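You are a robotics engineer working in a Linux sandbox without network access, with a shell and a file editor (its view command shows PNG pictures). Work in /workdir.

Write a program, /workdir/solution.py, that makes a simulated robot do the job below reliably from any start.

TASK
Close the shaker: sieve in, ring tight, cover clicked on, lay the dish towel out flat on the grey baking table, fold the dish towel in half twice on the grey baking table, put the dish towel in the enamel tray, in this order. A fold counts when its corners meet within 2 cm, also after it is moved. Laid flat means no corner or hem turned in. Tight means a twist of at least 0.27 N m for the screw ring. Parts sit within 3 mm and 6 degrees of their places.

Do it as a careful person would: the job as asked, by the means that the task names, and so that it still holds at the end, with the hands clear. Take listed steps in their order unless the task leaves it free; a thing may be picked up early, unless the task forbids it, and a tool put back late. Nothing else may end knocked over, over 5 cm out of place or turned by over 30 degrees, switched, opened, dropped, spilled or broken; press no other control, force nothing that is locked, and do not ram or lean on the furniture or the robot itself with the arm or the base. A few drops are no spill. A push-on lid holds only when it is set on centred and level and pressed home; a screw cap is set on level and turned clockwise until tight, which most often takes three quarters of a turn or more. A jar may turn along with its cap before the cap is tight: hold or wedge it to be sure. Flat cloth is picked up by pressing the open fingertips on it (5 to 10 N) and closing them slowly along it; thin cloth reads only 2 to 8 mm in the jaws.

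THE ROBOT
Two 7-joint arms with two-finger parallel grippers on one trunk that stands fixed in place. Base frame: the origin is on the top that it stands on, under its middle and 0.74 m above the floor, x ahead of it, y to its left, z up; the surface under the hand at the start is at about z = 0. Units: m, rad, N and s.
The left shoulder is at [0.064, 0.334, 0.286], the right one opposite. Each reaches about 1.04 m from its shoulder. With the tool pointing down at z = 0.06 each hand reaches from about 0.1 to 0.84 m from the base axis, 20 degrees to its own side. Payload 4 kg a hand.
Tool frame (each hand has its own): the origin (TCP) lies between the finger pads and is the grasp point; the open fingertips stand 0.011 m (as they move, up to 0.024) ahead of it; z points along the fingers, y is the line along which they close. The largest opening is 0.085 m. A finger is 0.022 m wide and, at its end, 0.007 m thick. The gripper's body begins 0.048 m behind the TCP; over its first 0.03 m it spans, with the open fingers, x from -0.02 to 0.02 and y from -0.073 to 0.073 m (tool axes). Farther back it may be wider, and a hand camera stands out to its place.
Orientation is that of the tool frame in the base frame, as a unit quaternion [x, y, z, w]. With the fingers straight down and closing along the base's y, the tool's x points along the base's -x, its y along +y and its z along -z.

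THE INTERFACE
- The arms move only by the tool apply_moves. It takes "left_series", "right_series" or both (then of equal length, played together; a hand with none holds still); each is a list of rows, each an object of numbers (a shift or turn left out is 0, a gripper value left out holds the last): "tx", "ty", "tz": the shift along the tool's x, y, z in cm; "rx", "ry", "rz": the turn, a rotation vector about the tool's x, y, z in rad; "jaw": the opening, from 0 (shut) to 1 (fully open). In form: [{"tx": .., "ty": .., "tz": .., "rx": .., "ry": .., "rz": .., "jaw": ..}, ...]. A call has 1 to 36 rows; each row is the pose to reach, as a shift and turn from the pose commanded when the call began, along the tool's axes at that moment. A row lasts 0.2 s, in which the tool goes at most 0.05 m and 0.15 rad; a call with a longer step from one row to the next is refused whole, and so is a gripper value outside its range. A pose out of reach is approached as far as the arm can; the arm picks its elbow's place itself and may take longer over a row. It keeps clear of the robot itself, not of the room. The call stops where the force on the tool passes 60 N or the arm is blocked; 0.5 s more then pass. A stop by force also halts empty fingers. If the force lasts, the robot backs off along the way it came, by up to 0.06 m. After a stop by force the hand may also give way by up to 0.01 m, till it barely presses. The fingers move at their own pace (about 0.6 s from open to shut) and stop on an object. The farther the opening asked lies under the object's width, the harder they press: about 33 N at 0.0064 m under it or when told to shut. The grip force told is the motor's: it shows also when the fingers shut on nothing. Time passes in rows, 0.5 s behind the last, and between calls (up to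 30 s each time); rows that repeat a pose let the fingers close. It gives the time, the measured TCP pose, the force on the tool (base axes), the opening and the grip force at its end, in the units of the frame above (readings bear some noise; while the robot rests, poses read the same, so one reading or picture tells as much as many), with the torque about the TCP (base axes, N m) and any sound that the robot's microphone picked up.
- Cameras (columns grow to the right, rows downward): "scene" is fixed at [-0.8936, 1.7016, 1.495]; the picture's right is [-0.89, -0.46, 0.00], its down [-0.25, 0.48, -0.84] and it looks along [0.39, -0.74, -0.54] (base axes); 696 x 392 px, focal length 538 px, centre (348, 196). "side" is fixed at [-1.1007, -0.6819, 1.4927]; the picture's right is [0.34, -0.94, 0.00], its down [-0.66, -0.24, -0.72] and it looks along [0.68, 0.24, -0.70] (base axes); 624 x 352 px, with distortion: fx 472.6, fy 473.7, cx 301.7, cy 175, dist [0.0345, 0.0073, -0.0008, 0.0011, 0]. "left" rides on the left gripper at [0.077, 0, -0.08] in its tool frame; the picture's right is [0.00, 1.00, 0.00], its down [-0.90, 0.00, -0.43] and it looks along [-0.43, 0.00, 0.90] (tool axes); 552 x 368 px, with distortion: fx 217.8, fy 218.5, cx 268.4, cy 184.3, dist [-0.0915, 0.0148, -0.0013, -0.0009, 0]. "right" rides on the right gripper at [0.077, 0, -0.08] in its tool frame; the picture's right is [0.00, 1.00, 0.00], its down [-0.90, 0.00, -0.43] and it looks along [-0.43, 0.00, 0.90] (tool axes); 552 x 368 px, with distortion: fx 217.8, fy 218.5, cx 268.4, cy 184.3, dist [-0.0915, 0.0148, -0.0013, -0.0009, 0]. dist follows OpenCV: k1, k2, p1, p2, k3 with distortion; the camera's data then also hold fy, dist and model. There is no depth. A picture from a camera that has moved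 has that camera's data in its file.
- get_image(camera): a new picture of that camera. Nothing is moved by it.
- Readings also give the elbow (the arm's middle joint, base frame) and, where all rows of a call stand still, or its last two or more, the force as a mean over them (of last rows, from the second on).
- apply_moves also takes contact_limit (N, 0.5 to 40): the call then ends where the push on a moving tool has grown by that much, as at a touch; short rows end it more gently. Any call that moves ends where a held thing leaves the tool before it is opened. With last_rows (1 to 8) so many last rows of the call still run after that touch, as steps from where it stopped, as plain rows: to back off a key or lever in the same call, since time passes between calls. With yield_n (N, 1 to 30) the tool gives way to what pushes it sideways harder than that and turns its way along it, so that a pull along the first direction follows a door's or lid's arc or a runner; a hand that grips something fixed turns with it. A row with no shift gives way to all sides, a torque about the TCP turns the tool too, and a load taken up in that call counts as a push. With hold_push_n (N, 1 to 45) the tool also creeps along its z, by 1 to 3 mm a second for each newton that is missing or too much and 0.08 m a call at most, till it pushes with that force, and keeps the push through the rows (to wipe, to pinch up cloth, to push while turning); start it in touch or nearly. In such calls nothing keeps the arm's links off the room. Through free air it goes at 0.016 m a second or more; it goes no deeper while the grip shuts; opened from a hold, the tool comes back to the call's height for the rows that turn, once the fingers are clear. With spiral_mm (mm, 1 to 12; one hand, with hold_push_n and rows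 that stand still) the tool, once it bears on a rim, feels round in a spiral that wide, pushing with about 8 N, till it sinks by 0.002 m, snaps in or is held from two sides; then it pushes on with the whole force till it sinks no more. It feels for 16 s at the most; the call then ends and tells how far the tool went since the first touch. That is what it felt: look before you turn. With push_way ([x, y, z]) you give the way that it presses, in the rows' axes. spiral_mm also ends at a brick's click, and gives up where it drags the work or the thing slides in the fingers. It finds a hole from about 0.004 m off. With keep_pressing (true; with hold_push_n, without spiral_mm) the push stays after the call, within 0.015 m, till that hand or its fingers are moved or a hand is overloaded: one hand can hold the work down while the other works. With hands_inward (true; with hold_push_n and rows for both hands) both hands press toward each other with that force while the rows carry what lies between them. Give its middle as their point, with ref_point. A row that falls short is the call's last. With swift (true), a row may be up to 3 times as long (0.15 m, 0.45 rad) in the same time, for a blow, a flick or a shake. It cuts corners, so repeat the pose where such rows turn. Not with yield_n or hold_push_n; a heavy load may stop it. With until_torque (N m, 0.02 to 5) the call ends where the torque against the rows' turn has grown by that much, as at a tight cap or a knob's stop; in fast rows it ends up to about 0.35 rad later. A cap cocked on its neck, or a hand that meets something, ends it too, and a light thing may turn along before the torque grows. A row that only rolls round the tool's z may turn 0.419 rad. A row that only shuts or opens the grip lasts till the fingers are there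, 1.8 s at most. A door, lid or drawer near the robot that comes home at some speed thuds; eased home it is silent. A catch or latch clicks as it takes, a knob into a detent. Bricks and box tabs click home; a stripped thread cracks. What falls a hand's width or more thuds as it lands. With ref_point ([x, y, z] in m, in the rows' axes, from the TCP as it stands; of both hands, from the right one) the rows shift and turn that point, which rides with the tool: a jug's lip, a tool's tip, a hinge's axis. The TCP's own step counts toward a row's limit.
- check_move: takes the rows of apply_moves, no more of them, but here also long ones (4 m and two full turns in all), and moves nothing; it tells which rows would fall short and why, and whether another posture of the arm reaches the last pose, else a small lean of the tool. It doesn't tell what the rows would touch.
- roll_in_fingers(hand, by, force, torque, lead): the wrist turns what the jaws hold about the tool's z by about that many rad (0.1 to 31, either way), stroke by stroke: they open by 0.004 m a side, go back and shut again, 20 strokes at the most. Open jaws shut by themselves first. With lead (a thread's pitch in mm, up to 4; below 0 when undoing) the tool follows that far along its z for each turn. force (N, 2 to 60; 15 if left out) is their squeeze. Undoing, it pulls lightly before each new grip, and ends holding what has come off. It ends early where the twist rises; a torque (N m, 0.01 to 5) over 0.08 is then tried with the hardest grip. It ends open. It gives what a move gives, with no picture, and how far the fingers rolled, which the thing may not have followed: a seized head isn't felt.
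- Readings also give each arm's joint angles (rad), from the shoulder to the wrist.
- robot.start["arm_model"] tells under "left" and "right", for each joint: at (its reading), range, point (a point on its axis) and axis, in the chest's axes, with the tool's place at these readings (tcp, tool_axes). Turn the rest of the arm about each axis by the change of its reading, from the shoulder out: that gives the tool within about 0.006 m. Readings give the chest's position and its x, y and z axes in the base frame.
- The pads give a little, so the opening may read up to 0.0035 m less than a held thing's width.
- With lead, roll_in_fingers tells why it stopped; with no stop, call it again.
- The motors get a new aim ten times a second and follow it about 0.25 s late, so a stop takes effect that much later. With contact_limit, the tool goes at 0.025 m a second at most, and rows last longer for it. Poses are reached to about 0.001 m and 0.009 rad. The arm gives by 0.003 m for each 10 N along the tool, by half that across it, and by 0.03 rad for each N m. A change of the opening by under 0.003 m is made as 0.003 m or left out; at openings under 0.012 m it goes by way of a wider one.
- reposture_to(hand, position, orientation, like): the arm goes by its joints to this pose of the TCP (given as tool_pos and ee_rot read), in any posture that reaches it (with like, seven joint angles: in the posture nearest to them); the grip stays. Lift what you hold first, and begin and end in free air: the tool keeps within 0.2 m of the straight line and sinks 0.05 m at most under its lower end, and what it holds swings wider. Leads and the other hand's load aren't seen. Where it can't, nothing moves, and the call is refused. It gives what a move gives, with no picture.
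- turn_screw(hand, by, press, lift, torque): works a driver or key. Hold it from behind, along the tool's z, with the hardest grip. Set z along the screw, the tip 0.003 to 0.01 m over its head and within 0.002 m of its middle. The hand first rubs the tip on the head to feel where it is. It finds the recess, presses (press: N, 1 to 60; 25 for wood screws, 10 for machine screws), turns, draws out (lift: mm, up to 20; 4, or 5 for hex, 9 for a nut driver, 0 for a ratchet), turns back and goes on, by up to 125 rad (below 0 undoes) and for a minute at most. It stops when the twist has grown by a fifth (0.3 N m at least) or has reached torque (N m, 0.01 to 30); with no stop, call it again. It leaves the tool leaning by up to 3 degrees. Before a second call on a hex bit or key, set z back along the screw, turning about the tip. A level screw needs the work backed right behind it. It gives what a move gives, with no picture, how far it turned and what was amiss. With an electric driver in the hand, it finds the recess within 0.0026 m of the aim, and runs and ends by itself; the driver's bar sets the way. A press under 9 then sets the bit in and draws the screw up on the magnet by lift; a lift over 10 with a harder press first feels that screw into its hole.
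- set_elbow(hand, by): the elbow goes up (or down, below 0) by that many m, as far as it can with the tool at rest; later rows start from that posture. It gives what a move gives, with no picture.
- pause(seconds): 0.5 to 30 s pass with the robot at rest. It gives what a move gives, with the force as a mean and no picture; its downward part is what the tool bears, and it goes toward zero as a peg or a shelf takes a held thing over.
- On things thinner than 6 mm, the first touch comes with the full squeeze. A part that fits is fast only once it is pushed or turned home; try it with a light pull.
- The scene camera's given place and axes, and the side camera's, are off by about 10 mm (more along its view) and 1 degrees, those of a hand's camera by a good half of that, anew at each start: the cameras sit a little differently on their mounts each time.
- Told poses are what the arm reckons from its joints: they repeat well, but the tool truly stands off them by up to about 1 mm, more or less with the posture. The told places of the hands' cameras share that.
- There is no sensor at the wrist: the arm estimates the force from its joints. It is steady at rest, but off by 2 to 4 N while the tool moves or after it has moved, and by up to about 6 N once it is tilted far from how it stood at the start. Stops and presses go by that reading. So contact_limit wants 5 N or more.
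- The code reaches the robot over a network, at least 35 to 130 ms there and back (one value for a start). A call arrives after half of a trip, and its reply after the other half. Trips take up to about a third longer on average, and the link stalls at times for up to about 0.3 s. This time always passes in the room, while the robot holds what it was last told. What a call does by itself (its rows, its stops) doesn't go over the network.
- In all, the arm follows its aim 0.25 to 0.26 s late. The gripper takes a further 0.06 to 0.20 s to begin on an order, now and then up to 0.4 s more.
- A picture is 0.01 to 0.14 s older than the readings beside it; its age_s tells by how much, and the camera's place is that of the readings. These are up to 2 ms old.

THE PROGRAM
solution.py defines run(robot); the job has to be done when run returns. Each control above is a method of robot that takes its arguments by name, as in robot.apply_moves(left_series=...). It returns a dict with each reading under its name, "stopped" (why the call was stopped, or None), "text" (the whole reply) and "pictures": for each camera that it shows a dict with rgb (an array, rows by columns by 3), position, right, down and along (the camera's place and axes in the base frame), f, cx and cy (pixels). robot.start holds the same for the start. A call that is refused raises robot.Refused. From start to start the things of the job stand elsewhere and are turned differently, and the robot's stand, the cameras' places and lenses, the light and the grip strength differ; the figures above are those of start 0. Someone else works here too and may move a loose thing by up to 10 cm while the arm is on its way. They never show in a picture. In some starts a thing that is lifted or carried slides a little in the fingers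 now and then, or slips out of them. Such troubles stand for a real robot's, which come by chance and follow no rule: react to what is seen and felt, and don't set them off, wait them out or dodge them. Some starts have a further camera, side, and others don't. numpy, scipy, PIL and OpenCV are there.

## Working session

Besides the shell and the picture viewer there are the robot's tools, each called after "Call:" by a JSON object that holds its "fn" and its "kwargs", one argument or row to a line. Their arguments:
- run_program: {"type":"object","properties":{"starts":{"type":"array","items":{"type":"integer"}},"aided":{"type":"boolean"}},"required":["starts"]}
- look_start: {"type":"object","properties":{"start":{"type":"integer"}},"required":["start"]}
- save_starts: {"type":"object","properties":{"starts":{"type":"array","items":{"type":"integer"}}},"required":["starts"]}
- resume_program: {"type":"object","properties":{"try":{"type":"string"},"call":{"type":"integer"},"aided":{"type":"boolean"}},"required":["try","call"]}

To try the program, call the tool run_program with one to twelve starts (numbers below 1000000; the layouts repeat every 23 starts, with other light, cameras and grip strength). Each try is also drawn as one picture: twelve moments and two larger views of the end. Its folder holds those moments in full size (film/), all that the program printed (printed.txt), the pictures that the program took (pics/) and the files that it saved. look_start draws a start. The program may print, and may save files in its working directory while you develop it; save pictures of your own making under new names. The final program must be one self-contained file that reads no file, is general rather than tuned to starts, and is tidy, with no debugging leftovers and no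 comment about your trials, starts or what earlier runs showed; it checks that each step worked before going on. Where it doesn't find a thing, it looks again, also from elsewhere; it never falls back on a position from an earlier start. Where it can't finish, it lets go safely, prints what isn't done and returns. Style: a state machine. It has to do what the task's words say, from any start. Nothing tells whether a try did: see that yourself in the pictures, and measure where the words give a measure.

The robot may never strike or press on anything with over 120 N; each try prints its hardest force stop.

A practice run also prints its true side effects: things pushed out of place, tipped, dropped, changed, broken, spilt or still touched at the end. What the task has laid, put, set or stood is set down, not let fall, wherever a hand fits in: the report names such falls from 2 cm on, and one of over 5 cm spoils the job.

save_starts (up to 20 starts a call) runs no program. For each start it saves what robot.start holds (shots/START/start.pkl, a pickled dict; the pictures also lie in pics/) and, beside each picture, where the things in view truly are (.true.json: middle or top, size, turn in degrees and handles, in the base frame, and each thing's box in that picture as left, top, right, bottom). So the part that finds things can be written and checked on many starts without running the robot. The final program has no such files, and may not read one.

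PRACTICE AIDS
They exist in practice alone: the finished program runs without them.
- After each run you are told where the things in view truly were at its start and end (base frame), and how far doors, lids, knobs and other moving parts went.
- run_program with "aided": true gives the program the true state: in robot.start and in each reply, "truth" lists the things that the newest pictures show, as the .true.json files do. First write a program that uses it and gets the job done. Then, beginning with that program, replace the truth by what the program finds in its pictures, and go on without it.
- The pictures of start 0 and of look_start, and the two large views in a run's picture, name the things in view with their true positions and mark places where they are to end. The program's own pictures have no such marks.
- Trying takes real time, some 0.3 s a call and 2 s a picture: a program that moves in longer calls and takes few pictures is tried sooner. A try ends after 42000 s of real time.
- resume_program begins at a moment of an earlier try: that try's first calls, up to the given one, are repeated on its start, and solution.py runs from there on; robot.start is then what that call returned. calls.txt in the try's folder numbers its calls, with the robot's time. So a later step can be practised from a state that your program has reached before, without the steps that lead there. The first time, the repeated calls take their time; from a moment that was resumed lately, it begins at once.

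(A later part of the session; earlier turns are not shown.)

View /workdir/v/m.png

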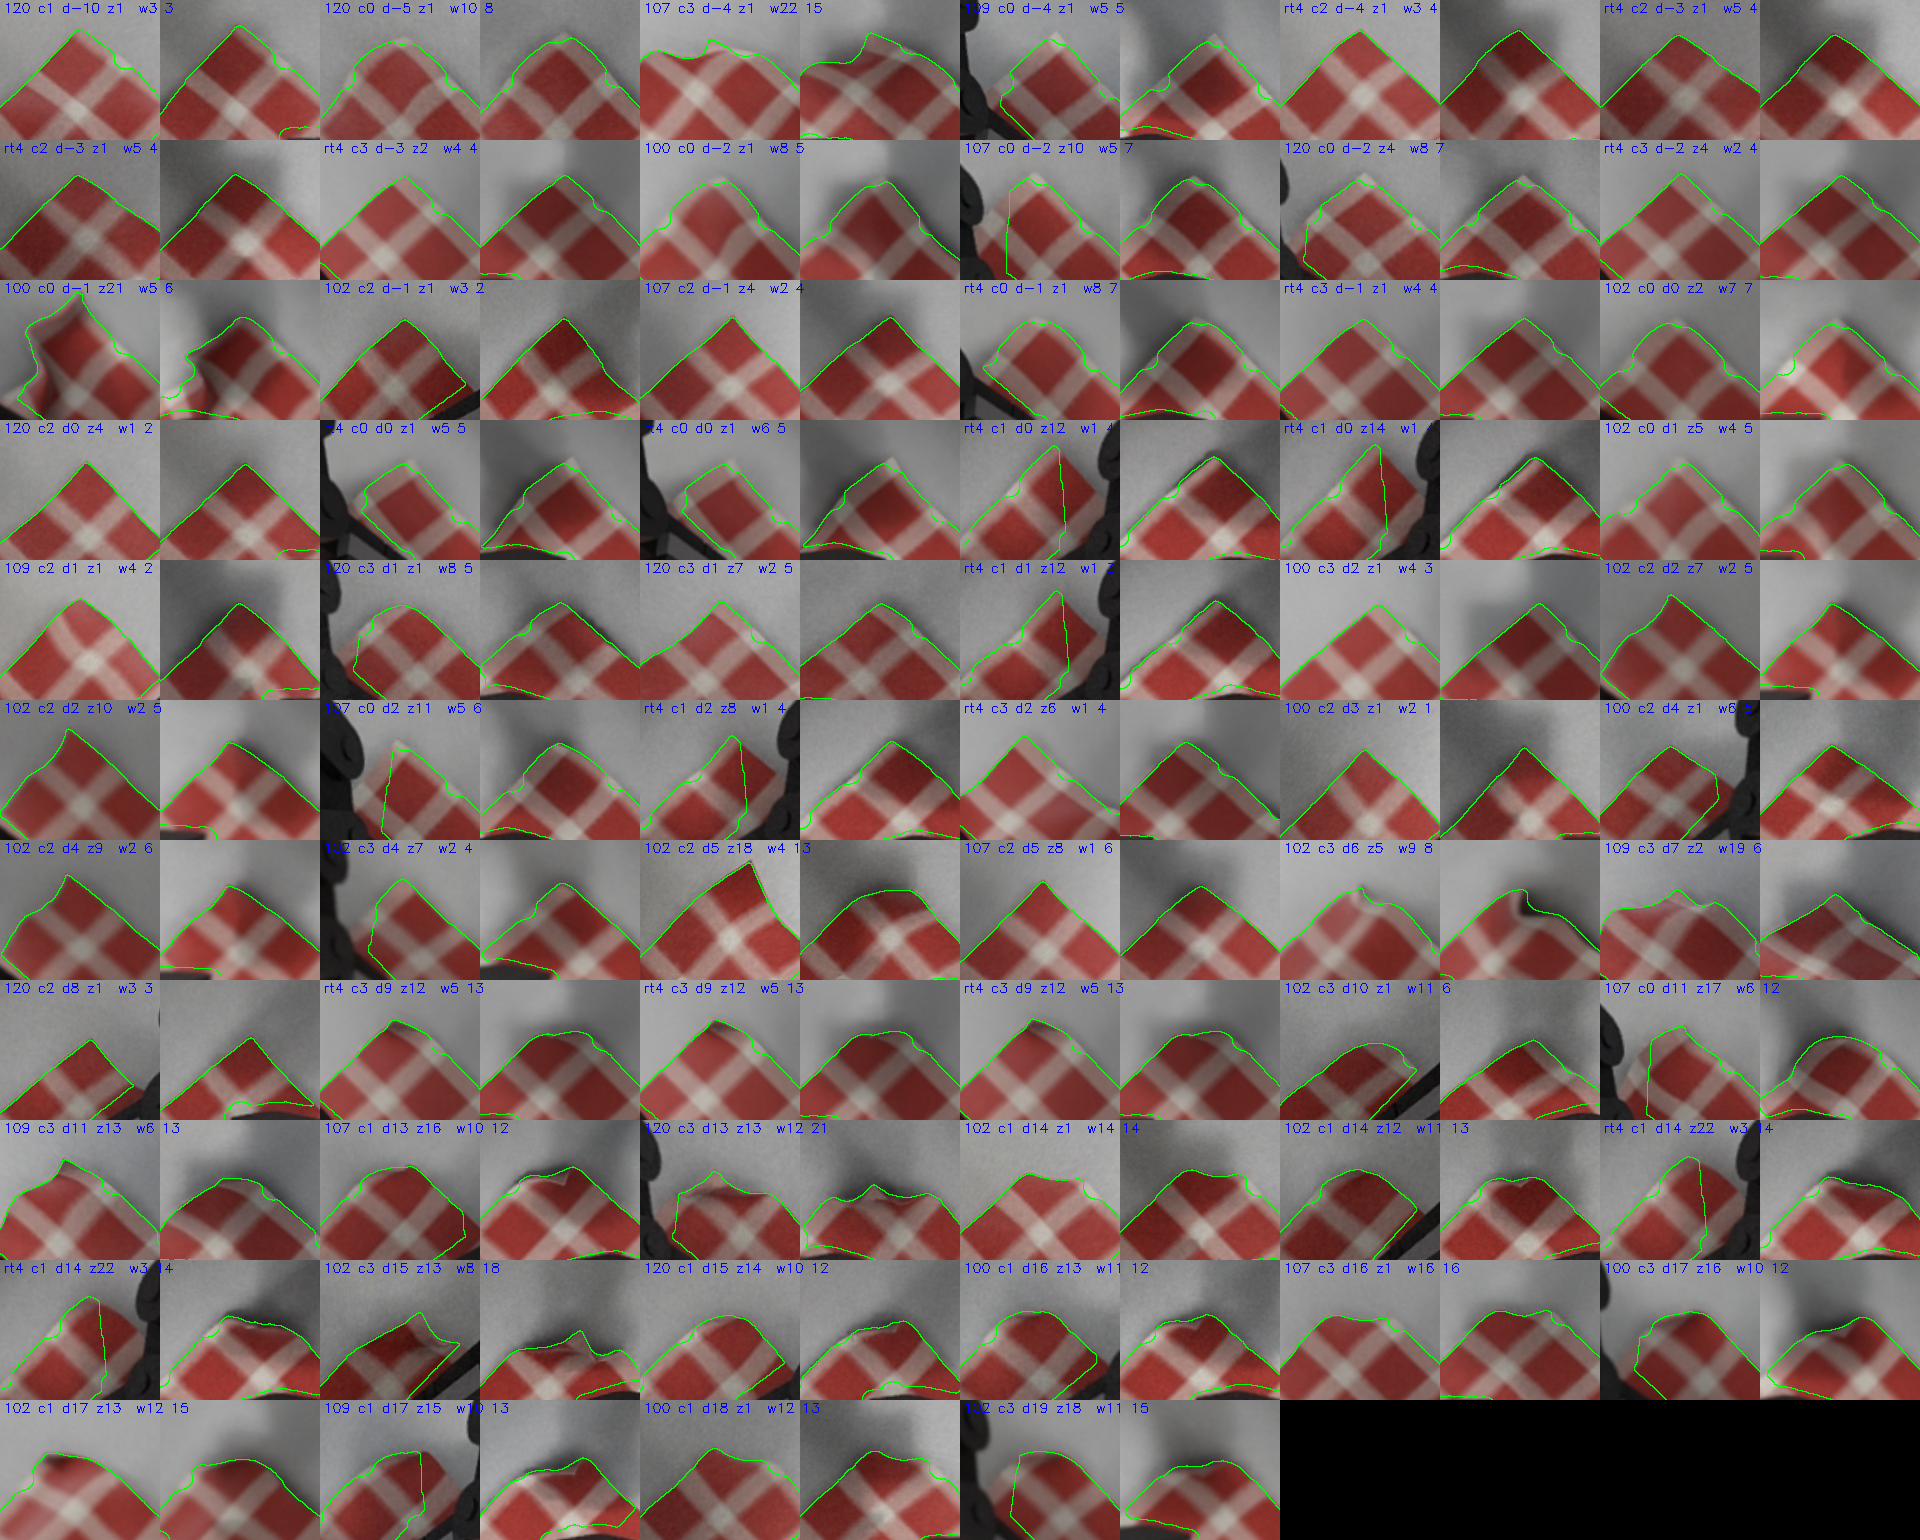

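```bash
cd /workdir/runs; echo B; awk '/^STATE smooth/{n++} n==1' 100_start100/log.txt | grep -vE "pic |^GAPS" | sed -n 5,28p | cut -c1-190; echo C; awk '/^STATE first fold/{n++} n==1' 100_start102/log.txt | grep -vE "pic " | head -24 | cut -c1-230; grep RECT 100_start102/log.txt | tail -n 1;  echo widths; for s in 100 102 107 109 120; do awk '/^STATE smooth/{s=1;next} /^STATE/{s=0} s' 100_start$s/log.txt | grep -E "^CORNER|w0.00[0-9]+ g[1-9]" | sed -E -e 's/^CORNER (.).*true/\n\1/' -e 's/^[0-9]+ apply[^ ]* t=[^ ]* //' -e 's/\[[^]]*\] F\[[^]]*\] //g' | tr -d "(),'" | tr '\n' ' '; echo; done
```

```text
B
CORNER right [660, -242] reach [14, -4] breadth [5, 14] height 22 true ('c0', 'd', -1, 'z', 21)
257 apply t=429.3(3) r [0.6433, -0.2224, 0.029] F[-0.6, 1.6, -1.4] w0.0552 g0
258 apply t=431.5(11) r [0.6426, -0.2223, 0.0287] F[1.1, 0.6, 0.1] w0.0017 g34
259 apply t=435.1(19) r [0.6406, -0.2189, 0.0392] F[0.2, 1.0, -0.8] w0.0017 g35
260 apply t=436.4(5) r [0.6405, -0.2188, 0.0391] F[0.2, 0.7, -1.1] w0.0348 g0
261 apply t=437.4(4) r [0.6405, -0.22, 0.0988] F[0.5, 1.0, -1.5] w0.0348 g0
262 apply t=438.2(2) r [0.5993, -0.2195, 0.0993] F[0.7, -0.5, -0.5] w0.0348 g0
263 apply t=440.1(2) r [0.5715, -0.1553, 0.0665] F[0.4, 0.3, -1.6] w0.0607 g0
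265 apply t=442.6(4) r [0.6504, -0.2374, 0.0666] F[-1.0, 0.8, -0.3] w0.0607 g0
CORNER right [660, -242] reach [-8, -53] breadth [8, 6] height 47 true ('c0', 'd', 39, 'z', 9)
267 apply t=444.5(7) r [0.5897, -0.1709, 0.0268] F[0.5, 0.5, 0.1] w0.0547 g0
268 apply t=447.7(26) r [0.5895, -0.1706, 0.0271] F[-0.4, 0.8, -2.4] w0.0043 g35
269 apply t=451.3(35) r [0.5881, -0.1681, 0.0379] F[-1.2, 1.0, -0.6] w0.0043 g34
270 apply t=452.8(10) r [0.5885, -0.168, 0.0384] F[-1.4, 1.3, -0.3] w0.0353 g0
271 apply t=454.5(7) r [0.588, -0.1681, 0.0979] F[-1.3, 1.4, -1.1] w0.0353 g0
272 apply t=456.4(3) r [0.5696, -0.1551, 0.0661] F[0.4, -0.3, -1.3] w0.0605 g0
274 apply t=458.2(3) r [0.6523, -0.2386, 0.0664] F[-0.9, 0.7, 0.6] w0.0605 g0
CORNER right [660, -242] reach [-74, -76] breadth [14, 4] height 3 true ('c0', 'd', 80, 'z', 14)
276 apply t=460.1(9) r [0.6035, -0.1849, 0.0263] F[-0.1, 0.4, -0.2] w0.0552 g0
277 apply t=462.1(19) r [0.6044, -0.1841, 0.027] F[-1.3, 0.0, 0.0] w0.0036 g35
278 apply t=465.9(33) r [0.6011, -0.1813, 0.0376] F[-0.5, 2.6, 0.5] w0.0036 g34
279 apply t=467.3(9) r [0.601, -0.1813, 0.0376] F[-0.5, 2.4, 0.2] w0.0355 g0
280 apply t=468.4(6) r [0.5997, -0.1813, 0.0985] F[-0.3, 1.9, 0.2] w0.0355 g0
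281 apply t=470.1(2) r [0.5702, -0.1558, 0.0657] F[0.7, 0.4, -0.4] w0.0605 g0
C
STATE first fold call 380 t 687.0
LINE [639, -11, 0] [302, 7, 0]
381 apply t=691.1(7) l [0.6008, -0.0089, 0.085] F[-0.2, -1.4, 1.0] w0.0461 g0 r [0.3182, 0.0065, 0.084] F[0.1, 2.8, 0.5] w0.0463 g0
382 apply t=691.9(1) l [0.6171, -0.0101, 0.0857] F[-0.3, -1.8, 1.0] w0.0461 g0 r [0.3193, 0.0058, 0.0841] F[1.0, 2.0, 1.0] w0.0463 g0
383 apply t=692.9(3) l [0.6182, -0.0089, 0.0257] F[0.0, -1.5, -0.4] w0.0461 g0 r [0.3197, 0.005, 0.0233] F[1.2, 2.1, 2.2] w0.0463 g0
384 apply t=695.9(22) l [0.6214, -0.0115, 0.0276] F[-1.1, -0.8, 11.3] w0.0024 g33 r [0.3197, 0.0074, 0.0257] F[1.1, 1.1, 10.5] w0.0024 g33
GAPS shut (627 -238 2) (642 202 12) (313 227 7) (294 -215 1) 01:440 32:442 03:333 12:329 02:561 13:543 0.92
387 apply t=696.9(6) l [0.6187, -0.0102, 0.0277] F[0.1, -2.1, 1.0] w0.0024 g33 r [0.3173, 0.0059, 0.0287] F[0.1, 2.2, 0.0] w0.0024 g33
388 apply t=698.7(15) l [0.6188, -0.0101, 0.0277] F[0.2, -2.0, 0.7] w0.0024 g33 r [0.3175, 0.0059, 0.0288] F[-0.1, 2.2, -0.2] w0.0024 g33
GAPS closed (628 -237 2) (642 202 12) (313 229 7) (295 -216 1) 01:439 32:445 03:333 12:330 02:562 13:543 0.92
391 apply t=703.0(33) l [0.6078, -0.1871, 0.2836] F[0.6, -1.2, 0.8] w0.0024 g34 r [0.3081, -0.2001, 0.2851] F[0.8, 1.2, -0.2] w0.0024 g34
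    | left hand out of reach, approached as far as the arm can: row 13 (row 13: joint 4 at its end (1 is at the shoulder); short by 0.013 m and 0.0 rad)
FAILED first fold a pose was out of reach
392 apply t=703.8(6) l [0.6079, -0.1871, 0.2839] F[0.7, -1.2, 0.7] w0.0024 g34 r [0.3082, -0.1999, 0.285] F[0.5, 1.4, -0.5] w0.0024 g33
393 apply t=706.4(26) l [0.5446, -0.1839, 0.1848] F[1.6, -1.0, 0.1] w0.0024 g33 r [0.3833, -0.1984, 0.1823] F[-1.6, 3.4, -1.5] w0.0024 g33
    | left hand out of reach, approached as far as the arm can: row 5 (row 5: the arm would meet the other arm; short by 0.011 m and 0.017 rad)
    | right hand out of reach, approached as far as the arm can: row 5 (row 5: the arm would meet the other arm; short by 0.012 m and 0.0 rad)
    | stopped in row 6 (left hand): the arm was blocked (hand on the other arm); the commanded pose is now the measured one
FAILED letting go a pose was out of reach
394 apply t=707.2(7) l [0.5451, -0.1835, 0.1837] F[0.8, -0.6, 0.3] w0.0024 g33 r [0.3841, -0.1982, 0.1834] F[0.0, 2.4, 0.7] w0.0024 g33
395 apply t=708.3(10) l [0.5434, -0.1776, 0.1699] F[-0.1, -1.0, -1.4] w0.0024 g33 r [0.3897, -0.1952, 0.1703] F[0.1, 1.5, 0.8] w0.0024 g33
    | stopped in row 3 (left hand): the arm was blocked (hand on the other arm); the commanded pose is now the measured one
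FAILED letting go stopped in row 3 (left hand): the arm was blocked (hand on the other arm); the commanded pose is now the measured one
396 apply t=709.1(8) l [0.544, -0.1773, 0.1708] F[0.4, -1.5, 0.3] w0.0024 g34 r [0.3902, -0.1953, 0.1706] F[-0.1, 1.2, 1.5] w0.0024 g33
RECT [[629, -287], [659, 201], [323, 221], [293, -262]] sides [489, 336, 484, 336] bulge 11 skew 3 blunt [2, 10, 4, 12]
widths
 l c1 d 16 z 13  r c0 d -1 z 21 r w0.0017 g34 r w0.0017 g35  r c0 d 39 z 9 r w0.0043 g35 r w0.0043 g34  r c0 d 80 z 14 r w0.0036 g35 r w0.0036 g34  r c0 d 68 z 14  l c2 d 3 z 1  r c3 d 2 z 1  l c2 d 4 z 1  r c3 d 17 z 16  l c1 d 18 z 1  r c0 d -2 z 1 
 l c2 d -1 z 1  r c3 d 19 z 18 r w0.0017 g34 r w0.0017 g34  r c3 d 4 z 7  l c1 d 14 z 1  r c0 d 1 z 5 l w0.0000 g27  l c1 d 14 z 12  r c0 d 0 z 2  l c2 d 5 z 18  r c3 d 6 z 5 l w0.0019 g33 l w0.0019 g33  l c2 d -14 z 6  l c3 d 15 z 13  r c2 d 2 z 10 l w0.0017 g34 r w0.0000 g24 l w0.0017 g33  l c3 d 10 z 1  r c2 d 4 z 9 r w0.0000 g26  r c2 d 2 z 7 r w0.0000 g23  l c0 d -13 z 7  r c1 d 17 z 13 
 l c1 d 13 z 16  r c0 d 11 z 17 r w0.0017 g38 r w0.0017 g38  r c0 d -2 z 10  l c2 d 5 z 8  r c3 d 16 z 1  l c1 d 26 z 13  r c0 d 2 z 11  l c2 d -1 z 4  r c3 d 25 z 1 r w0.0021 g37 r w0.0021 g37  r c3 d 29 z 1 r w0.0023 g37 r w0.0023 g38  r c3 d 27 z 1 r w0.0023 g38 r w0.0023 g37  r c3 d -4 z 1 
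 l c1 d 17 z 15  r c0 d -4 z 1  l c2 d 1 z 1  r c3 d 11 z 13 r w0.0011 g40 r w0.0011 g39  r c3 d 7 z 2 
 l c2 d 8 z 1  r c3 d 13 z 13 r w0.0018 g43 r w0.0018 g43  r c3 d 1 z 1  l c1 d -10 z 1  r c0 d -5 z 1  l c1 d 15 z 14  r c0 d -2 z 4  l c2 d 0 z 4  r c3 d 1 z 7 
```

```bash
cd /workdir; cat src/d_shaker.py | head -c 26000
```

```text
# ---------------------------------------------------------------- closing the shaker

def upright(axis):
    """The turn that takes the vertical to this axis."""
    return turned(unit(np.cross(Z, axis)) * math.acos(min(1.0, axis[2])))


def grip_place(part, base, axis, axes):
    """Where the TCP stands when the lowest corners of the pads are at the part's grip height."""
    width, height = part.grip
    lean = axes[:, 0] @ axis
    crossing = -np.clip(0.014 * lean, -0.007, 0.007)
    return base + axis * (height + (0.011 - abs(crossing)) * abs(lean)) - axes @ [crossing, 0, tip_ahead(width)]


class Shaker:
    """The right hand fetches the parts; the left one holds the can while they are screwed and pressed on."""

    CARRY = 0.175               # height of the TCP above everything on the board
    PLAY = 0.022                # how much wider than a part the jaws come down
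    TWIST = 0.45                # N m, with a margin over what counts as tight
    LEFT_REST = vec(0.45, 0.40, 0.25), down(0.25 * PI, 0.5)

    def __init__(self, arms, eyes):
        self.arms, self.eyes = arms, eyes
        self.board, self.can = None, None
        self.loose = {}                     # poses of the parts that lie about
        self.stack = {CAN: 0}               # the can and the parts on it, with the heights of their undersides
        self.carried = None                 # the part in the right hand and its pose in the tool's frame
        self.turned = 0                     # how far the ring has been screwed on
        self.way_out = None                 # how the left hand gets away from the can that it holds

    # -- seeing

    def find_board(self):
        for spot in ((0.27, 0.0), (0.45, -0.3), (0.3, -0.6), (0.5, 0.1)):
            self.arms.reposture('right', vec(*spot, 0.23), down(heading(spot - SHOULDER['right'][:2]) + 1.15 * PI, LOOK_DOWN))
            view = self.eyes.look('right')
            board = Board.rough(view)
            if board:
                return board, view
        raise Failed('the board with the shaker was not found')

    def prepare(self):
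        """Find the board and calibrate both cameras on it, then find the parts."""
        self.arms.reposture('left', *self.LEFT_REST)
        left = [self.eyes.look('left')]
        self.board, first = self.find_board()
        views = [first] + self.views_round(((0.12, -0.02, 0.18), 1.85, 0.55), ((0, -0.1, 0.19), 1.5, LOOK_DOWN),
                                           ((-0.01, -0.04, 0.2), 1.1, 0.3))
        self.board = calibrate(views)
        self.arms.travel('right', self.board.centre + vec(0.03, -0.1, 0.2), down(1.4 * PI, LOOK_DOWN))
        for offset, yaw, pitch in (((0.2, 0.02, 0.17), 0.1, 0.6), ((0.22, -0.03, 0.12), 0, 1.2)):
            left.append(self.eyes.look_from('left', self.board.centre + offset, down(yaw * PI, pitch)))
        calibrate(left, self.board)
        self.arms.travel('left', *self.LEFT_REST)
        self.find_parts(views + [self.eyes.look('right')])

    def views_round(self, *stations):
        load = self.carried and self.carried[0].solid(*self.carried[1])
        return [self.eyes.look_from('right', self.board.centre + offset, down(yaw * PI, pitch), load)
                for offset, yaw, pitch in stations]

    def survey(self, turn=0):
        """Look over the board and its surroundings anew."""
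        self.rise()
        stations = [((0.13, -0.03, 0.2), 1.5, LOOK_DOWN), ((0, -0.04, 0.2), 1.3, LOOK_DOWN), ((0.06, -0.12, 0.2), 1.5, LOOK_DOWN)]
        wider = [((0.2, 0.08, 0.22), 1.5, 0.3), ((0.2, -0.17, 0.22), 1.5, LOOK_DOWN)]
        self.find_parts(self.views_round(*(wider if turn else []), *stations), 0.21 + 0.09 * turn)

    def find_parts(self, views, reach=0.21):
        """Find the can, by what is or might be on top of it, and then the loose parts."""
        places = grid(self.board.centre, reach, 0.003)
        self.can, self.loose = None, {}
        feet, axes = CAN.resting(self.board, places)
        tops = [*self.stack.items(), *[(p, p.lands) for p in PARTS if p not in self.stack][:1]]
        score, pose = max((search(top, views, feet + Z * height, axes, lambda _: (0.003, 0.003)) for top, height in tops),
                          key=lambda fit: fit[0])
        if score < 0.25:
            return
        self.can = CAN.resting(self.board, pose[0])[0]
        for part in (RING, COVER, SIEVE):
            if part not in self.stack and not (self.carried and part is self.carried[0]):
                others = self.others(part).items()
                free = np.all([norm((places - base)[:, :2]) > part.radius + other.radius - 0.006 for other, (base, _) in others], axis=0)
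                score, pose = search(part, views, *part.resting(self.board, places[free]), lambda base: part.slack(self.board, base),
                                     [other.solid(*pose) for other, pose in others])
                if score > 0.25:
                    self.loose[part] = pose

    def others(self, part):
        return {CAN: (self.can, Z), **{p: pose for p, pose in self.loose.items() if p is not part}}

    def locate(self, part):
        """Make sure that the can's place is known; tells whether this part's is."""
        for turn in range(2):
            if self.can is None or not (part is CAN or part in self.loose):
                self.survey(turn)
        if self.can is None:
            raise Failed('the can was not found')
        return part in self.loose

    def sight(self, part, base, axis, view, solids=(), reach=0.012):
        """Where a part is that should be near this pose, as one picture shows it; None if it is not there."""
        bases = grid(base, reach, 0.001) + Z * base[2]
        scores = part.evidence(bases, np.tile(axis, (len(bases), 1)), [view], solids)
        slack = (0.002, 0.003 if axis[2] > 0.998 else 0.01)
        base, axis, share = part.fit(bases[scores.argmax()], axis, [view], solids, (2.5, 1.5, 1.5), slack)
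        say('sight', part.name, base, 'score %.2f share %.2f' % (scores.max(), share), 'true', (thing(self.arms, part) or {}).get('centre'))  # DEV
        return (base, axis) if scores.max() > 0.25 and share > 0.55 and scores.max() * share > 0.22 else None

    def sight_can(self, view, solids=()):
        """Update the can's place from a picture of its top; tells whether it is still there."""
        top, height = list(self.stack.items())[-1]
        pose = self.sight(top, self.can + Z * height, Z, view, solids)
        self.can = pose and at_height(pose[0], self.can[2])
        return pose is not None

    def sight_held(self):
        """Update where the carried part, which may have slid, is in the fingers; gives the view and the part's hull."""
        part, (offset, axis) = self.carried
        view, place, frame = self.eyes.look('right'), self.arms.place('right'), self.arms.axes('right')
        base, seen, share = max((part.fit(place + frame @ offset - Z * slid, frame @ axis, [view], (), (6, 3, 2, 1.5), (0.008, 0.02))
                                 for slid in (0, 0.008)), key=lambda fit: fit[2])
        say('held', part.name, frame.T @ (base - place), 'was', offset, frame.T @ seen, share)  # DEV
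        if share > 0.6:
            self.carried = part, (frame.T @ (base - place), axis)
        return view, part.solid(base, seen)

    def look_down_on_can(self):
        axes = down(1.25 * PI, LOOK_DOWN)
        self.rise()
        return self.eyes.look_from('right', self.can + Z * 0.165 - unit(axes[:, 0] * [1, 1, 0]) * 0.04, axes)

    def see_can(self):
        """Look straight down on the can, and search for it if it has been moved."""
        for _ in range(3):
            self.locate(CAN)
            if self.sight_can(self.look_down_on_can()):
                return
        raise Failed('the can cannot be made out')

    # -- planning

    def room(self, position, axes, width, part=None):
        """Least distance of a hand from the can, the loose parts other than `part`, the board and the table."""
        centres, radii = hand_spheres(position, axes, width)
        gaps = [centres[:, 2] + 0.008, np.hypot(np.maximum(self.board.beyond(centres)[0], 0),
                                                np.maximum(centres[:, 2] - BOARD_TOP, 0)) + 0.008]
        for other, (base, axis) in self.others(part).items():
            if other is not part:
                top = base[2] + (0.11 if other is CAN else other.height + other.radius * norm(axis[:2]))
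                gaps.append(np.hypot(np.maximum(norm((centres - base)[:, :2]) - other.radius, 0),
                                     np.maximum(centres[:, 2] - top, 0)))
        return (np.min(gaps, axis=0) - radii).min()

    def plan_grip(self, part, base, axis, usual=False):
        """A way to the part: high point, hover point, grip point and the hand's axes. None if there is none."""
        plans, width = [], part.grip[0] + self.PLAY
        for yaw in np.arange(0.75, 2.3, 1 / 12) * PI:
            for pitch in (LOOK_DOWN,) if usual else (LOOK_DOWN, 0.2, 0.65, 0, 0.9):
                axes = upright(axis) @ down(yaw, pitch)
                goal = grip_place(part, base, axis, axes)
                hover = goal + axis * 0.045
                for back in (0, 0.12):
                    high = at_height(hover - axes[:, 2] * back, self.CARRY)
                    room = min(self.room(p, axes, width, part) for p in (goal, hover, 0.7 * hover + 0.3 * high, 0.3 * hover + 0.7 * high))
                    wrist = goal - axes[:, 2] * 0.3
                    crowding = max(0, 0.2 - norm((wrist - SHOULDER['left'])[:2]))
                    cost = (abs(yaw - 1.45 * PI) * 0.3 + (pitch != LOOK_DOWN) * 0.6 + abs(axes[2, 1]) * 3
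                            + max(0, 0.008 - room) * 300 + crowding * 15 + back * (1 if crowding == 0 else -1))
                    if room > 0.004:
                        plans.append((cost, high, hover, goal, axes))
        for _, high, hover, goal, axes in sorted(plans, key=lambda plan: plan[0])[:30]:
            if self.arms.reaches('right', to(high, axes, width), to(hover), to(goal)):
                say('grip plan', part.name, 'cost %.2f' % _, 'z', axes[:, 2], 'x', axes[:, 0], 'room', self.room(goal, axes, width, part))  # DEV
                return high, hover, goal, axes
        return None

    # -- handling

    def rise(self):
        place = self.arms.place('right')
        if place[2] < self.CARRY - 0.01:
            self.arms.move('right', to(at_height(place, self.CARRY)))

    def to_hub(self):
        self.rise()
        self.unwind()
        self.arms.travel('right', self.board.centre + vec(0.05, -0.05, self.CARRY), down(1.4 * PI, LOOK_DOWN))

    def unwind(self):
        """Give the right arm a plain posture again if its wrist has gone round the far side of its straight pose."""
        for place in ((0.3, 0, 0.24), (0.42, -0.1, 0.3), (0.45, -0.35, 0.35)):
            if abs(self.arms.reading['right_joint angles'][4]) > 1.3:
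                with contextlib.suppress(Failed):
                    self.arms.move('right', to(place))
                with contextlib.suppress(Failed):
                    self.arms.reposture('right', place, down(1.25 * PI, 0.2))

    def check_hold(self):
        part = self.carried[0]
        if not part.grip[0] - 0.005 < self.arms.width('right') < 2 * part.radius + 0.003:
            self.carried = None
            raise Failed(f'the {part.name} is not in the jaws')

    def pick(self, part):
        """Take a part up from where it lies."""
        arms, (base, axis) = self.arms, self.loose[part]
        self.unwind()
        plan = self.plan_grip(part, base, axis)
        if plan is None:
            self.to_hub()
            plan = self.plan_grip(part, base, axis)
        if plan is None:
            del self.loose[part]
            raise Failed(f'no grip on the {part.name} is within reach')
        high, hover, goal, axes = plan
        del self.loose[part]
        arms.move('right', to(high, axes, part.grip[0] + self.PLAY), to(hover))
        pose = self.sight(part, base, axis, self.eyes.look('right'), [CAN.solid(self.can, Z)], 0.006)
        if pose is None:
            arms.move('right', to(high))
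            raise Failed(f'the {part.name} is not where it lay')
        base, axis = pose
        goal = grip_place(part, base, axis, axes)
        arms.move('right', to(goal + axis * 0.02))
        if arms.feel('right', goal - arms.place('right'), 9) and norm(arms.place('right') - goal) > 0.003:
            arms.move('right', to(hover), to(high))
            raise Failed(f'the fingers came down on the {part.name}')
        arms.go({'right': to(goal, width=part.grip[0] + 0.005)}, {'right': to(width=part.grip[0] - 0.006), 'rows': 2})
        frame = arms.axes('right')
        self.carried = part, (frame.T @ (base - arms.place('right')) * [1, 0, 1], unit(frame.T @ axis * [1, 0, 1]))
        self.check_hold()
        arms.move('right', to(hover), to(high))
        self.unwind()
        self.check_hold()

    def put_aside(self):
        """Set the carried part down flat on a free spot."""
        arms, (part, held) = self.arms, self.carried
        self.locate(CAN)
        spots = grid(self.board.centre, 0.2, 0.01)
        beyond = self.board.beyond(spots)[0]
        spots = spots[(beyond < -0.02) | (beyond > part.radius + 0.02)]
        free = np.min([norm((spots - base)[:, :2]) - other.radius * (2 if other is CAN else 1)
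                       for other, (base, _) in self.others(part).items()], axis=0)
        cramped = np.maximum(0.46 - norm((spots - SHOULDER['right'])[:, :2]), 0)
        cost = norm(spots - self.board.centre - X * 0.04) - 4 * np.minimum(free, 0.065) + 5 * cramped + (spots[:, 0] < 0.09)
        pitch = math.atan2(held[1][0], -held[1][2])
        self.rise()
        arms.move('right', to(self.board.centre + vec(0.05, -0.04, self.CARRY), down(1.45 * PI, pitch)))
        for spot in spots[np.argsort(cost)[:40:2]]:
            base = part.resting(self.board, spot)[0]
            for yaw in (1.5, 1.25, 1.75, 1.0):
                axes = down(yaw * PI, pitch)
                goal = base - axes @ held[0]
                way = to(at_height(goal, self.CARRY), axes), to(goal + Z * 0.016)
                if self.room(goal, axes, part.grip[0] + self.PLAY, part) > 0.006 and arms.reaches('right', *way):
                    arms.move('right', *way)
                    self.check_hold()
                    arms.feel('right', -Z * 0.022)
                    self.let_go()
                    self.loose[part] = base, Z
                    return
        raise Failed(f'there is no free spot for the {part.name}')

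    def let_go(self):
        self.arms.leave({'right': to(width=self.arms.width('right') + 0.014), 'rows': 3})
        self.carried = None
        self.arms.leave({'right': to(at_height(self.arms.place('right'), self.CARRY))})

    def fetch(self, part):
        """Take a part up in the usual grip, in which the camera looks down its axis."""
        for _ in range(3):
            level = self.loose[part][1][2] > 0.998
            self.pick(part)
            axis = self.carried[1][1]
            if level and abs(math.atan2(axis[0], -axis[2]) - LOOK_DOWN) < 0.05 and abs(self.arms.width('right') - part.grip[0]) < 0.003:
                return
            self.put_aside()
        raise Failed(f'the {part.name} could not be gripped squarely')

    def set_on(self):
        """Set the carried part on the can."""
        arms, part = self.arms, self.carried[0]

        def held():
            return arms.axes('right') @ self.carried[1][0]

        for yaw in (1.25, 1.5, 1.1, 1.35):
            self.locate(CAN)
            axes = down(yaw * PI, LOOK_DOWN)
            stand = self.can + Z * 0.115 - unit(axes[:, 0] * [1, 1, 0]) * 0.062 - axes @ self.carried[1][0]
            arms.move('right', to(at_height(arms.place('right'), self.CARRY)), to(at_height(stand, self.CARRY), axes), to(stand), to())
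            self.check_hold()
            view, load = self.sight_held()
            if not self.sight_can(view, [load]):
                continue
            goal = self.can + Z * part.lands - held()
            above = goal + Z * (0.025 if part is RING else 0.014)
            arms.move('right', to(at_height(goal, stand[2])), to(above))
            arms.settle('right', above, axes)
            touched = arms.feel('right', goal - arms.place('right') - Z * 0.009)
            if arms.place('right')[2] > goal[2] + 0.003:
                self.sight_held()
            short = (arms.place('right') + held() - self.can)[2] - part.lands
            say('set', part.name, touched, 'short', short, 'off', (arms.place('right') - goal)[:2], 'true', thing(arms, part), thing(arms, 'shaker can'))  # DEV
            if touched and short < 0.004:
                return self.let_go()
        raise Failed(f'the {part.name} does not go on')

    def mount(self, part):
        """Fetch a part, set it on the can and see that it sits there. If it lies nowhere else, it may be there already."""
        if part in self.stack:
            return self.see_can()
        if self.locate(part):
            self.fetch(part)
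            self.set_on()
        base, _, share = part.fit(self.can + Z * part.lands, Z, [self.look_down_on_can()], (), (4, 2, 1.5), (0.005, 0.003))
        say('sits', part.name, base - self.can - Z * part.lands, share, 'true', thing(self.arms, part), thing(self.arms, 'shaker can'))  # DEV
        if share < 0.7 or norm((base - self.can)[:2]) > 0.005:
            raise Failed(f'the {part.name} does not sit on the can')
        self.stack[part] = part.lands

    def hold_can(self):
        """The left hand takes the can low down from the side."""
        arms, ways = self.arms, []
        self.arms.move('right', to(at_height(arms.place('right'), self.CARRY + 0.02), down(1.1 * PI, 0.2)))
        arms.travel('left', self.can + vec(0.17, 0.03, 0.14), down(0.05 * PI, 1.1), OPEN)
        for angle in (0, -0.15, 0.2, -0.3, 0.4, 0.7, -0.5, 1.0):
            axes, out = down(angle, 1.4), turned(Z * angle)[:, 0]
            goal = at_height(self.can + out * 0.004, 0.046)
            way = [goal + out * 0.1 + Z * 0.05, goal + out * 0.065 + Z * 0.003, goal]
            room = min(self.room(p, axes, OPEN, CAN) for p in way + [(way[1] + goal) / 2])
            ways.append((max(0, 0.012 - room), len(ways), way, axes))
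        for lack, _, way, axes in sorted(ways):
            if lack < 0.009 and arms.reaches('left', *[to(p, axes) for p in way]):
                arms.move('left', *[to(p, axes) for p in way[:2]])
                if arms.feel('left', way[2] - arms.place('left'), 10) and norm(arms.place('left') - way[2]) > 0.01:
                    arms.move('left', to(way[1]), to(way[0]))
                    raise Failed('the left hand met something on its way to the can')
                arms.go({'left': to(way[2], width=0.062), 'rows': 2}, {'left': to(width=0.046), 'rows': 2})
                self.way_out = way[1::-1]
                if abs(arms.width('left') - 2 * CAN.radius) > 0.004:
                    raise Failed('the left hand missed the can')
                if not self.sight_can(self.eyes.look('right')):
                    raise Failed('the can is not in sight')
                return
        raise Failed('the left hand cannot reach the can')

    def release_can(self):
        if self.way_out:
            self.arms.leave({'left': to(width=OPEN), 'rows': 3})
            self.arms.move('left', *[to(p) for p in self.way_out])
            self.way_out = None
        self.arms.travel('left', *self.LEFT_REST)

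    # -- steps

    def put_sieve_in(self):
        self.mount(SIEVE)

    def screw_ring_on(self):
        arms = self.arms
        self.mount(RING)
        self.hold_can()
        goal = self.can + Z * (RING.seat + 0.006 + tip_ahead(RING.grip[0]))
        arms.move('right', to(goal + Z * 0.04, down(PI), 0.078), to(goal))
        arms.settle('right', goal, down(PI))
        for _ in range(2):
            text = arms.call('roll_in_fingers', hand='right', by=12, force=20, torque=self.TWIST, lead=3)['text']
            self.turned += number_after('fingers rolled:', text)
            self.stack[RING] = RING.seat
            say('true', thing(arms, RING), thing(arms, 'shaker can'))  # DEV
            if 'torque asked' in text:
                break
        arms.leave({'right': to(width=0.08)})
        arms.leave({'right': to(at_height(goal, self.CARRY))})
        self.eyes.look('left')  # DEV
        self.release_can()
        if 'torque asked' not in text or self.turned < 3:
            raise Failed('the ring did not come tight')

    def click_cover_on(self):
        arms = self.arms
        self.mount(COVER)
        self.hold_can()
        axes = down(1.1 * PI)
        home = self.can + Z * (COVER.seat + COVER.height + tip_ahead(0.016))
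        arms.move('right', to(home + Z * 0.04, axes, 0.016), to(home + Z * 0.014))
        arms.feel('right', -Z * 0.018)
        snapped = self.press_home()
        short = (arms.place('right') - home)[2]
        arms.leave({'right': to(at_height(home, self.CARRY))})
        self.eyes.look('left')  # DEV
        say('pressed', snapped, short, 'true', thing(arms, COVER), thing(arms, 'shaker can'))  # DEV
        self.release_can()
        if not snapped and short > 0.001:
            raise Failed('the cover did not click on')

    def press_home(self):
        """Press harder and harder, up to 55 N; tells whether the cover was heard to snap."""
        for push in (20, 36, 45, 50, 55):
            if push <= 45:
                reply = self.arms.call('apply_moves', right_series=[{}] * 6, hold_push_n=push)
            else:
                further = np.clip(0.03 * (push - self.arms.force('right')[2]), 0, 0.2)
                reply = self.arms.call('apply_moves', right_series=[{'tz': float(further)}] * 3)
            if any(word in reply['text'] for word in ('snap', 'click')):
                return True
        return False

    def recover(self):
        """After a failure: nothing in the hands, both clear of the can, and nothing taken for known."""
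        if self.board is None:
            return
        if self.carried and self.arms.width('right') < self.carried[0].grip[0] - 0.005:
            self.carried = None
        self.arms.leave({'right': to(at_height(self.arms.place('right'), max(self.CARRY, self.arms.place('right')[2])))})
        self.release_can()
        self.unwind()
        self.can = None
        if self.carried:
            self.put_aside()
            self.can = None


def number_after(label, text):
    return float(text.split(label)[1].split()[0]) if label in text else 0.0
```

```bash
cd /workdir/runs; grep -vE "^[0-9]+ (apply|check|repos)" 100_start113/log.txt | head -50 | cut -c1-200; grep -h -E "^TRAY" 100_start*/log.txt
```

```text
STATE look round call 0 t 0.0
2 pic p002l
4 pic p004r
7 pic p007r
10 pic p010r
13 pic p013r
calibrate [0.0007, -0.0045, -0.0103, 0.0032, 0.0057, -0.0011, 0.1346, 0.16, 0.0022, 0.1188, 0.0989] 0.8038
18 pic p018l
21 pic p021l
calibrate [0.0013, -0.0008, -0.0146, 0.0049, 0.0098, -0.007, 0.1346, 0.16, 0.0022, 0.1188, 0.0989] 0.678
24 pic p024r
search can [0.1947, 0.1253, 0.0123] [0.0, -0.0001, 1.0] score 0.73 share 0.94
search sieve [0.1947, 0.1252, 0.0911] [0.0, -0.0001, 1.0] score 0.48 share 0.82
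search ring [0.094, 0.2263, 0.0119] [0.0002, -0.0002, 1.0] score 0.77 share 0.97
search cover [0.0998, 0.0572, 0.0099] [0.0086, -0.412, 0.9112] score 0.68 share 1.00
search sieve [0.2595, 0.2103, 0.008] [0.4552, 0.0063, 0.8904] score 0.62 share 0.90
STATE sieve call 24 t 36.4
grip plan sieve cost 0.44 z [-0.0326, -0.0064, -0.9994] x [0.9995, 0.0013, -0.0326] room 0.0221
27 pic p027r
sight sieve [0.2647, 0.2101, 0.0081] score 0.38 share 0.42 true [0.265, 0.21, 0.018]
FAILED sieve the sieve is not where it lay
STATE sieve call 31 t 56.0
34 pic p034r
37 pic p037r
40 pic p040r
search can [0.1948, 0.1256, 0.0125] [-0.0, 0.0, 1.0] score 0.68 share 0.92
search sieve [0.1948, 0.1255, 0.0913] [-0.0, 0.0, 1.0] score 0.54 share 0.82
search ring [0.094, 0.2267, 0.0117] [0.0001, -0.0001, 1.0] score 0.74 share 0.97
search cover [0.0999, 0.0574, 0.0101] [0.0092, -0.4131, 0.9106] score 0.56 share 0.99
search sieve [0.2596, 0.2108, 0.0074] [0.4514, -0.0011, 0.8923] score 0.60 share 0.96
grip plan sieve cost 0.43 z [-0.0283, 0.0012, -0.9996] x [0.9996, -0.0002, -0.0283] room 0.0218
43 pic p043r
sight sieve [0.2638, 0.2103, 0.0076] score 0.38 share 0.44 true [0.265, 0.21, 0.018]
FAILED sieve the sieve is not where it lay
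STATE sieve call 47 t 82.5
50 pic p050r
53 pic p053r
56 pic p056r
search can [0.1949, 0.1256, 0.0125] [-0.0, 0.0, 1.0] score 0.68 share 0.92
search sieve [0.195, 0.1255, 0.0911] [0.0, 0.0, 1.0] score 0.53 share 0.82
search ring [0.0942, 0.2267, 0.0117] [0.0001, -0.0001, 1.0] score 0.74 share 0.97
search cover [0.1001, 0.0575, 0.01] [0.0172, -0.4166, 0.9089] score 0.57 share 0.99
search sieve [0.2598, 0.2109, 0.0071] [0.4557, -0.0017, 0.8901] score 0.60 share 0.95
grip plan sieve cost 0.43 z [-0.0332, 0.0017, -0.9994] x [0.9994, -0.0003, -0.0332] room 0.0217
59 pic p059r
sight sieve [0.263, 0.2112, 0.0071] score 0.38 share 0.33 true [0.265, 0.21, 0.018]
FAILED sieve the sieve is not where it lay
STATE sieve call 63 t 105.1
66 pic p066r
69 pic p069r
TRAY [0.125, -0.644, 0.0] 12 0.7116
TRAY [0.125, -0.644, 0.0] 12 0.6425
TRAY [0.125, -0.644, 0.0] 12 0.6425
TRAY [0.152, -0.602, 0.0] -8 0.7093
TRAY [0.152, -0.602, 0.0] -8 0.7059
TRAY [0.152, -0.602, 0.0] -8 0.6741
TRAY [0.152, -0.602, 0.0] -8 0.6741
TRAY [0.176, -0.662, 0.0] 26 0.6579
TRAY [0.176, -0.662, 0.0] 26 0.6189
TRAY [0.176, -0.662, 0.0] 26 0.6189
TRAY [0.146, -0.665, 0.0] -12 0.7187
TRAY [0.146, -0.665, 0.0] -12 0.6541
TRAY [0.146, -0.665, 0.0] -12 0.6541
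```

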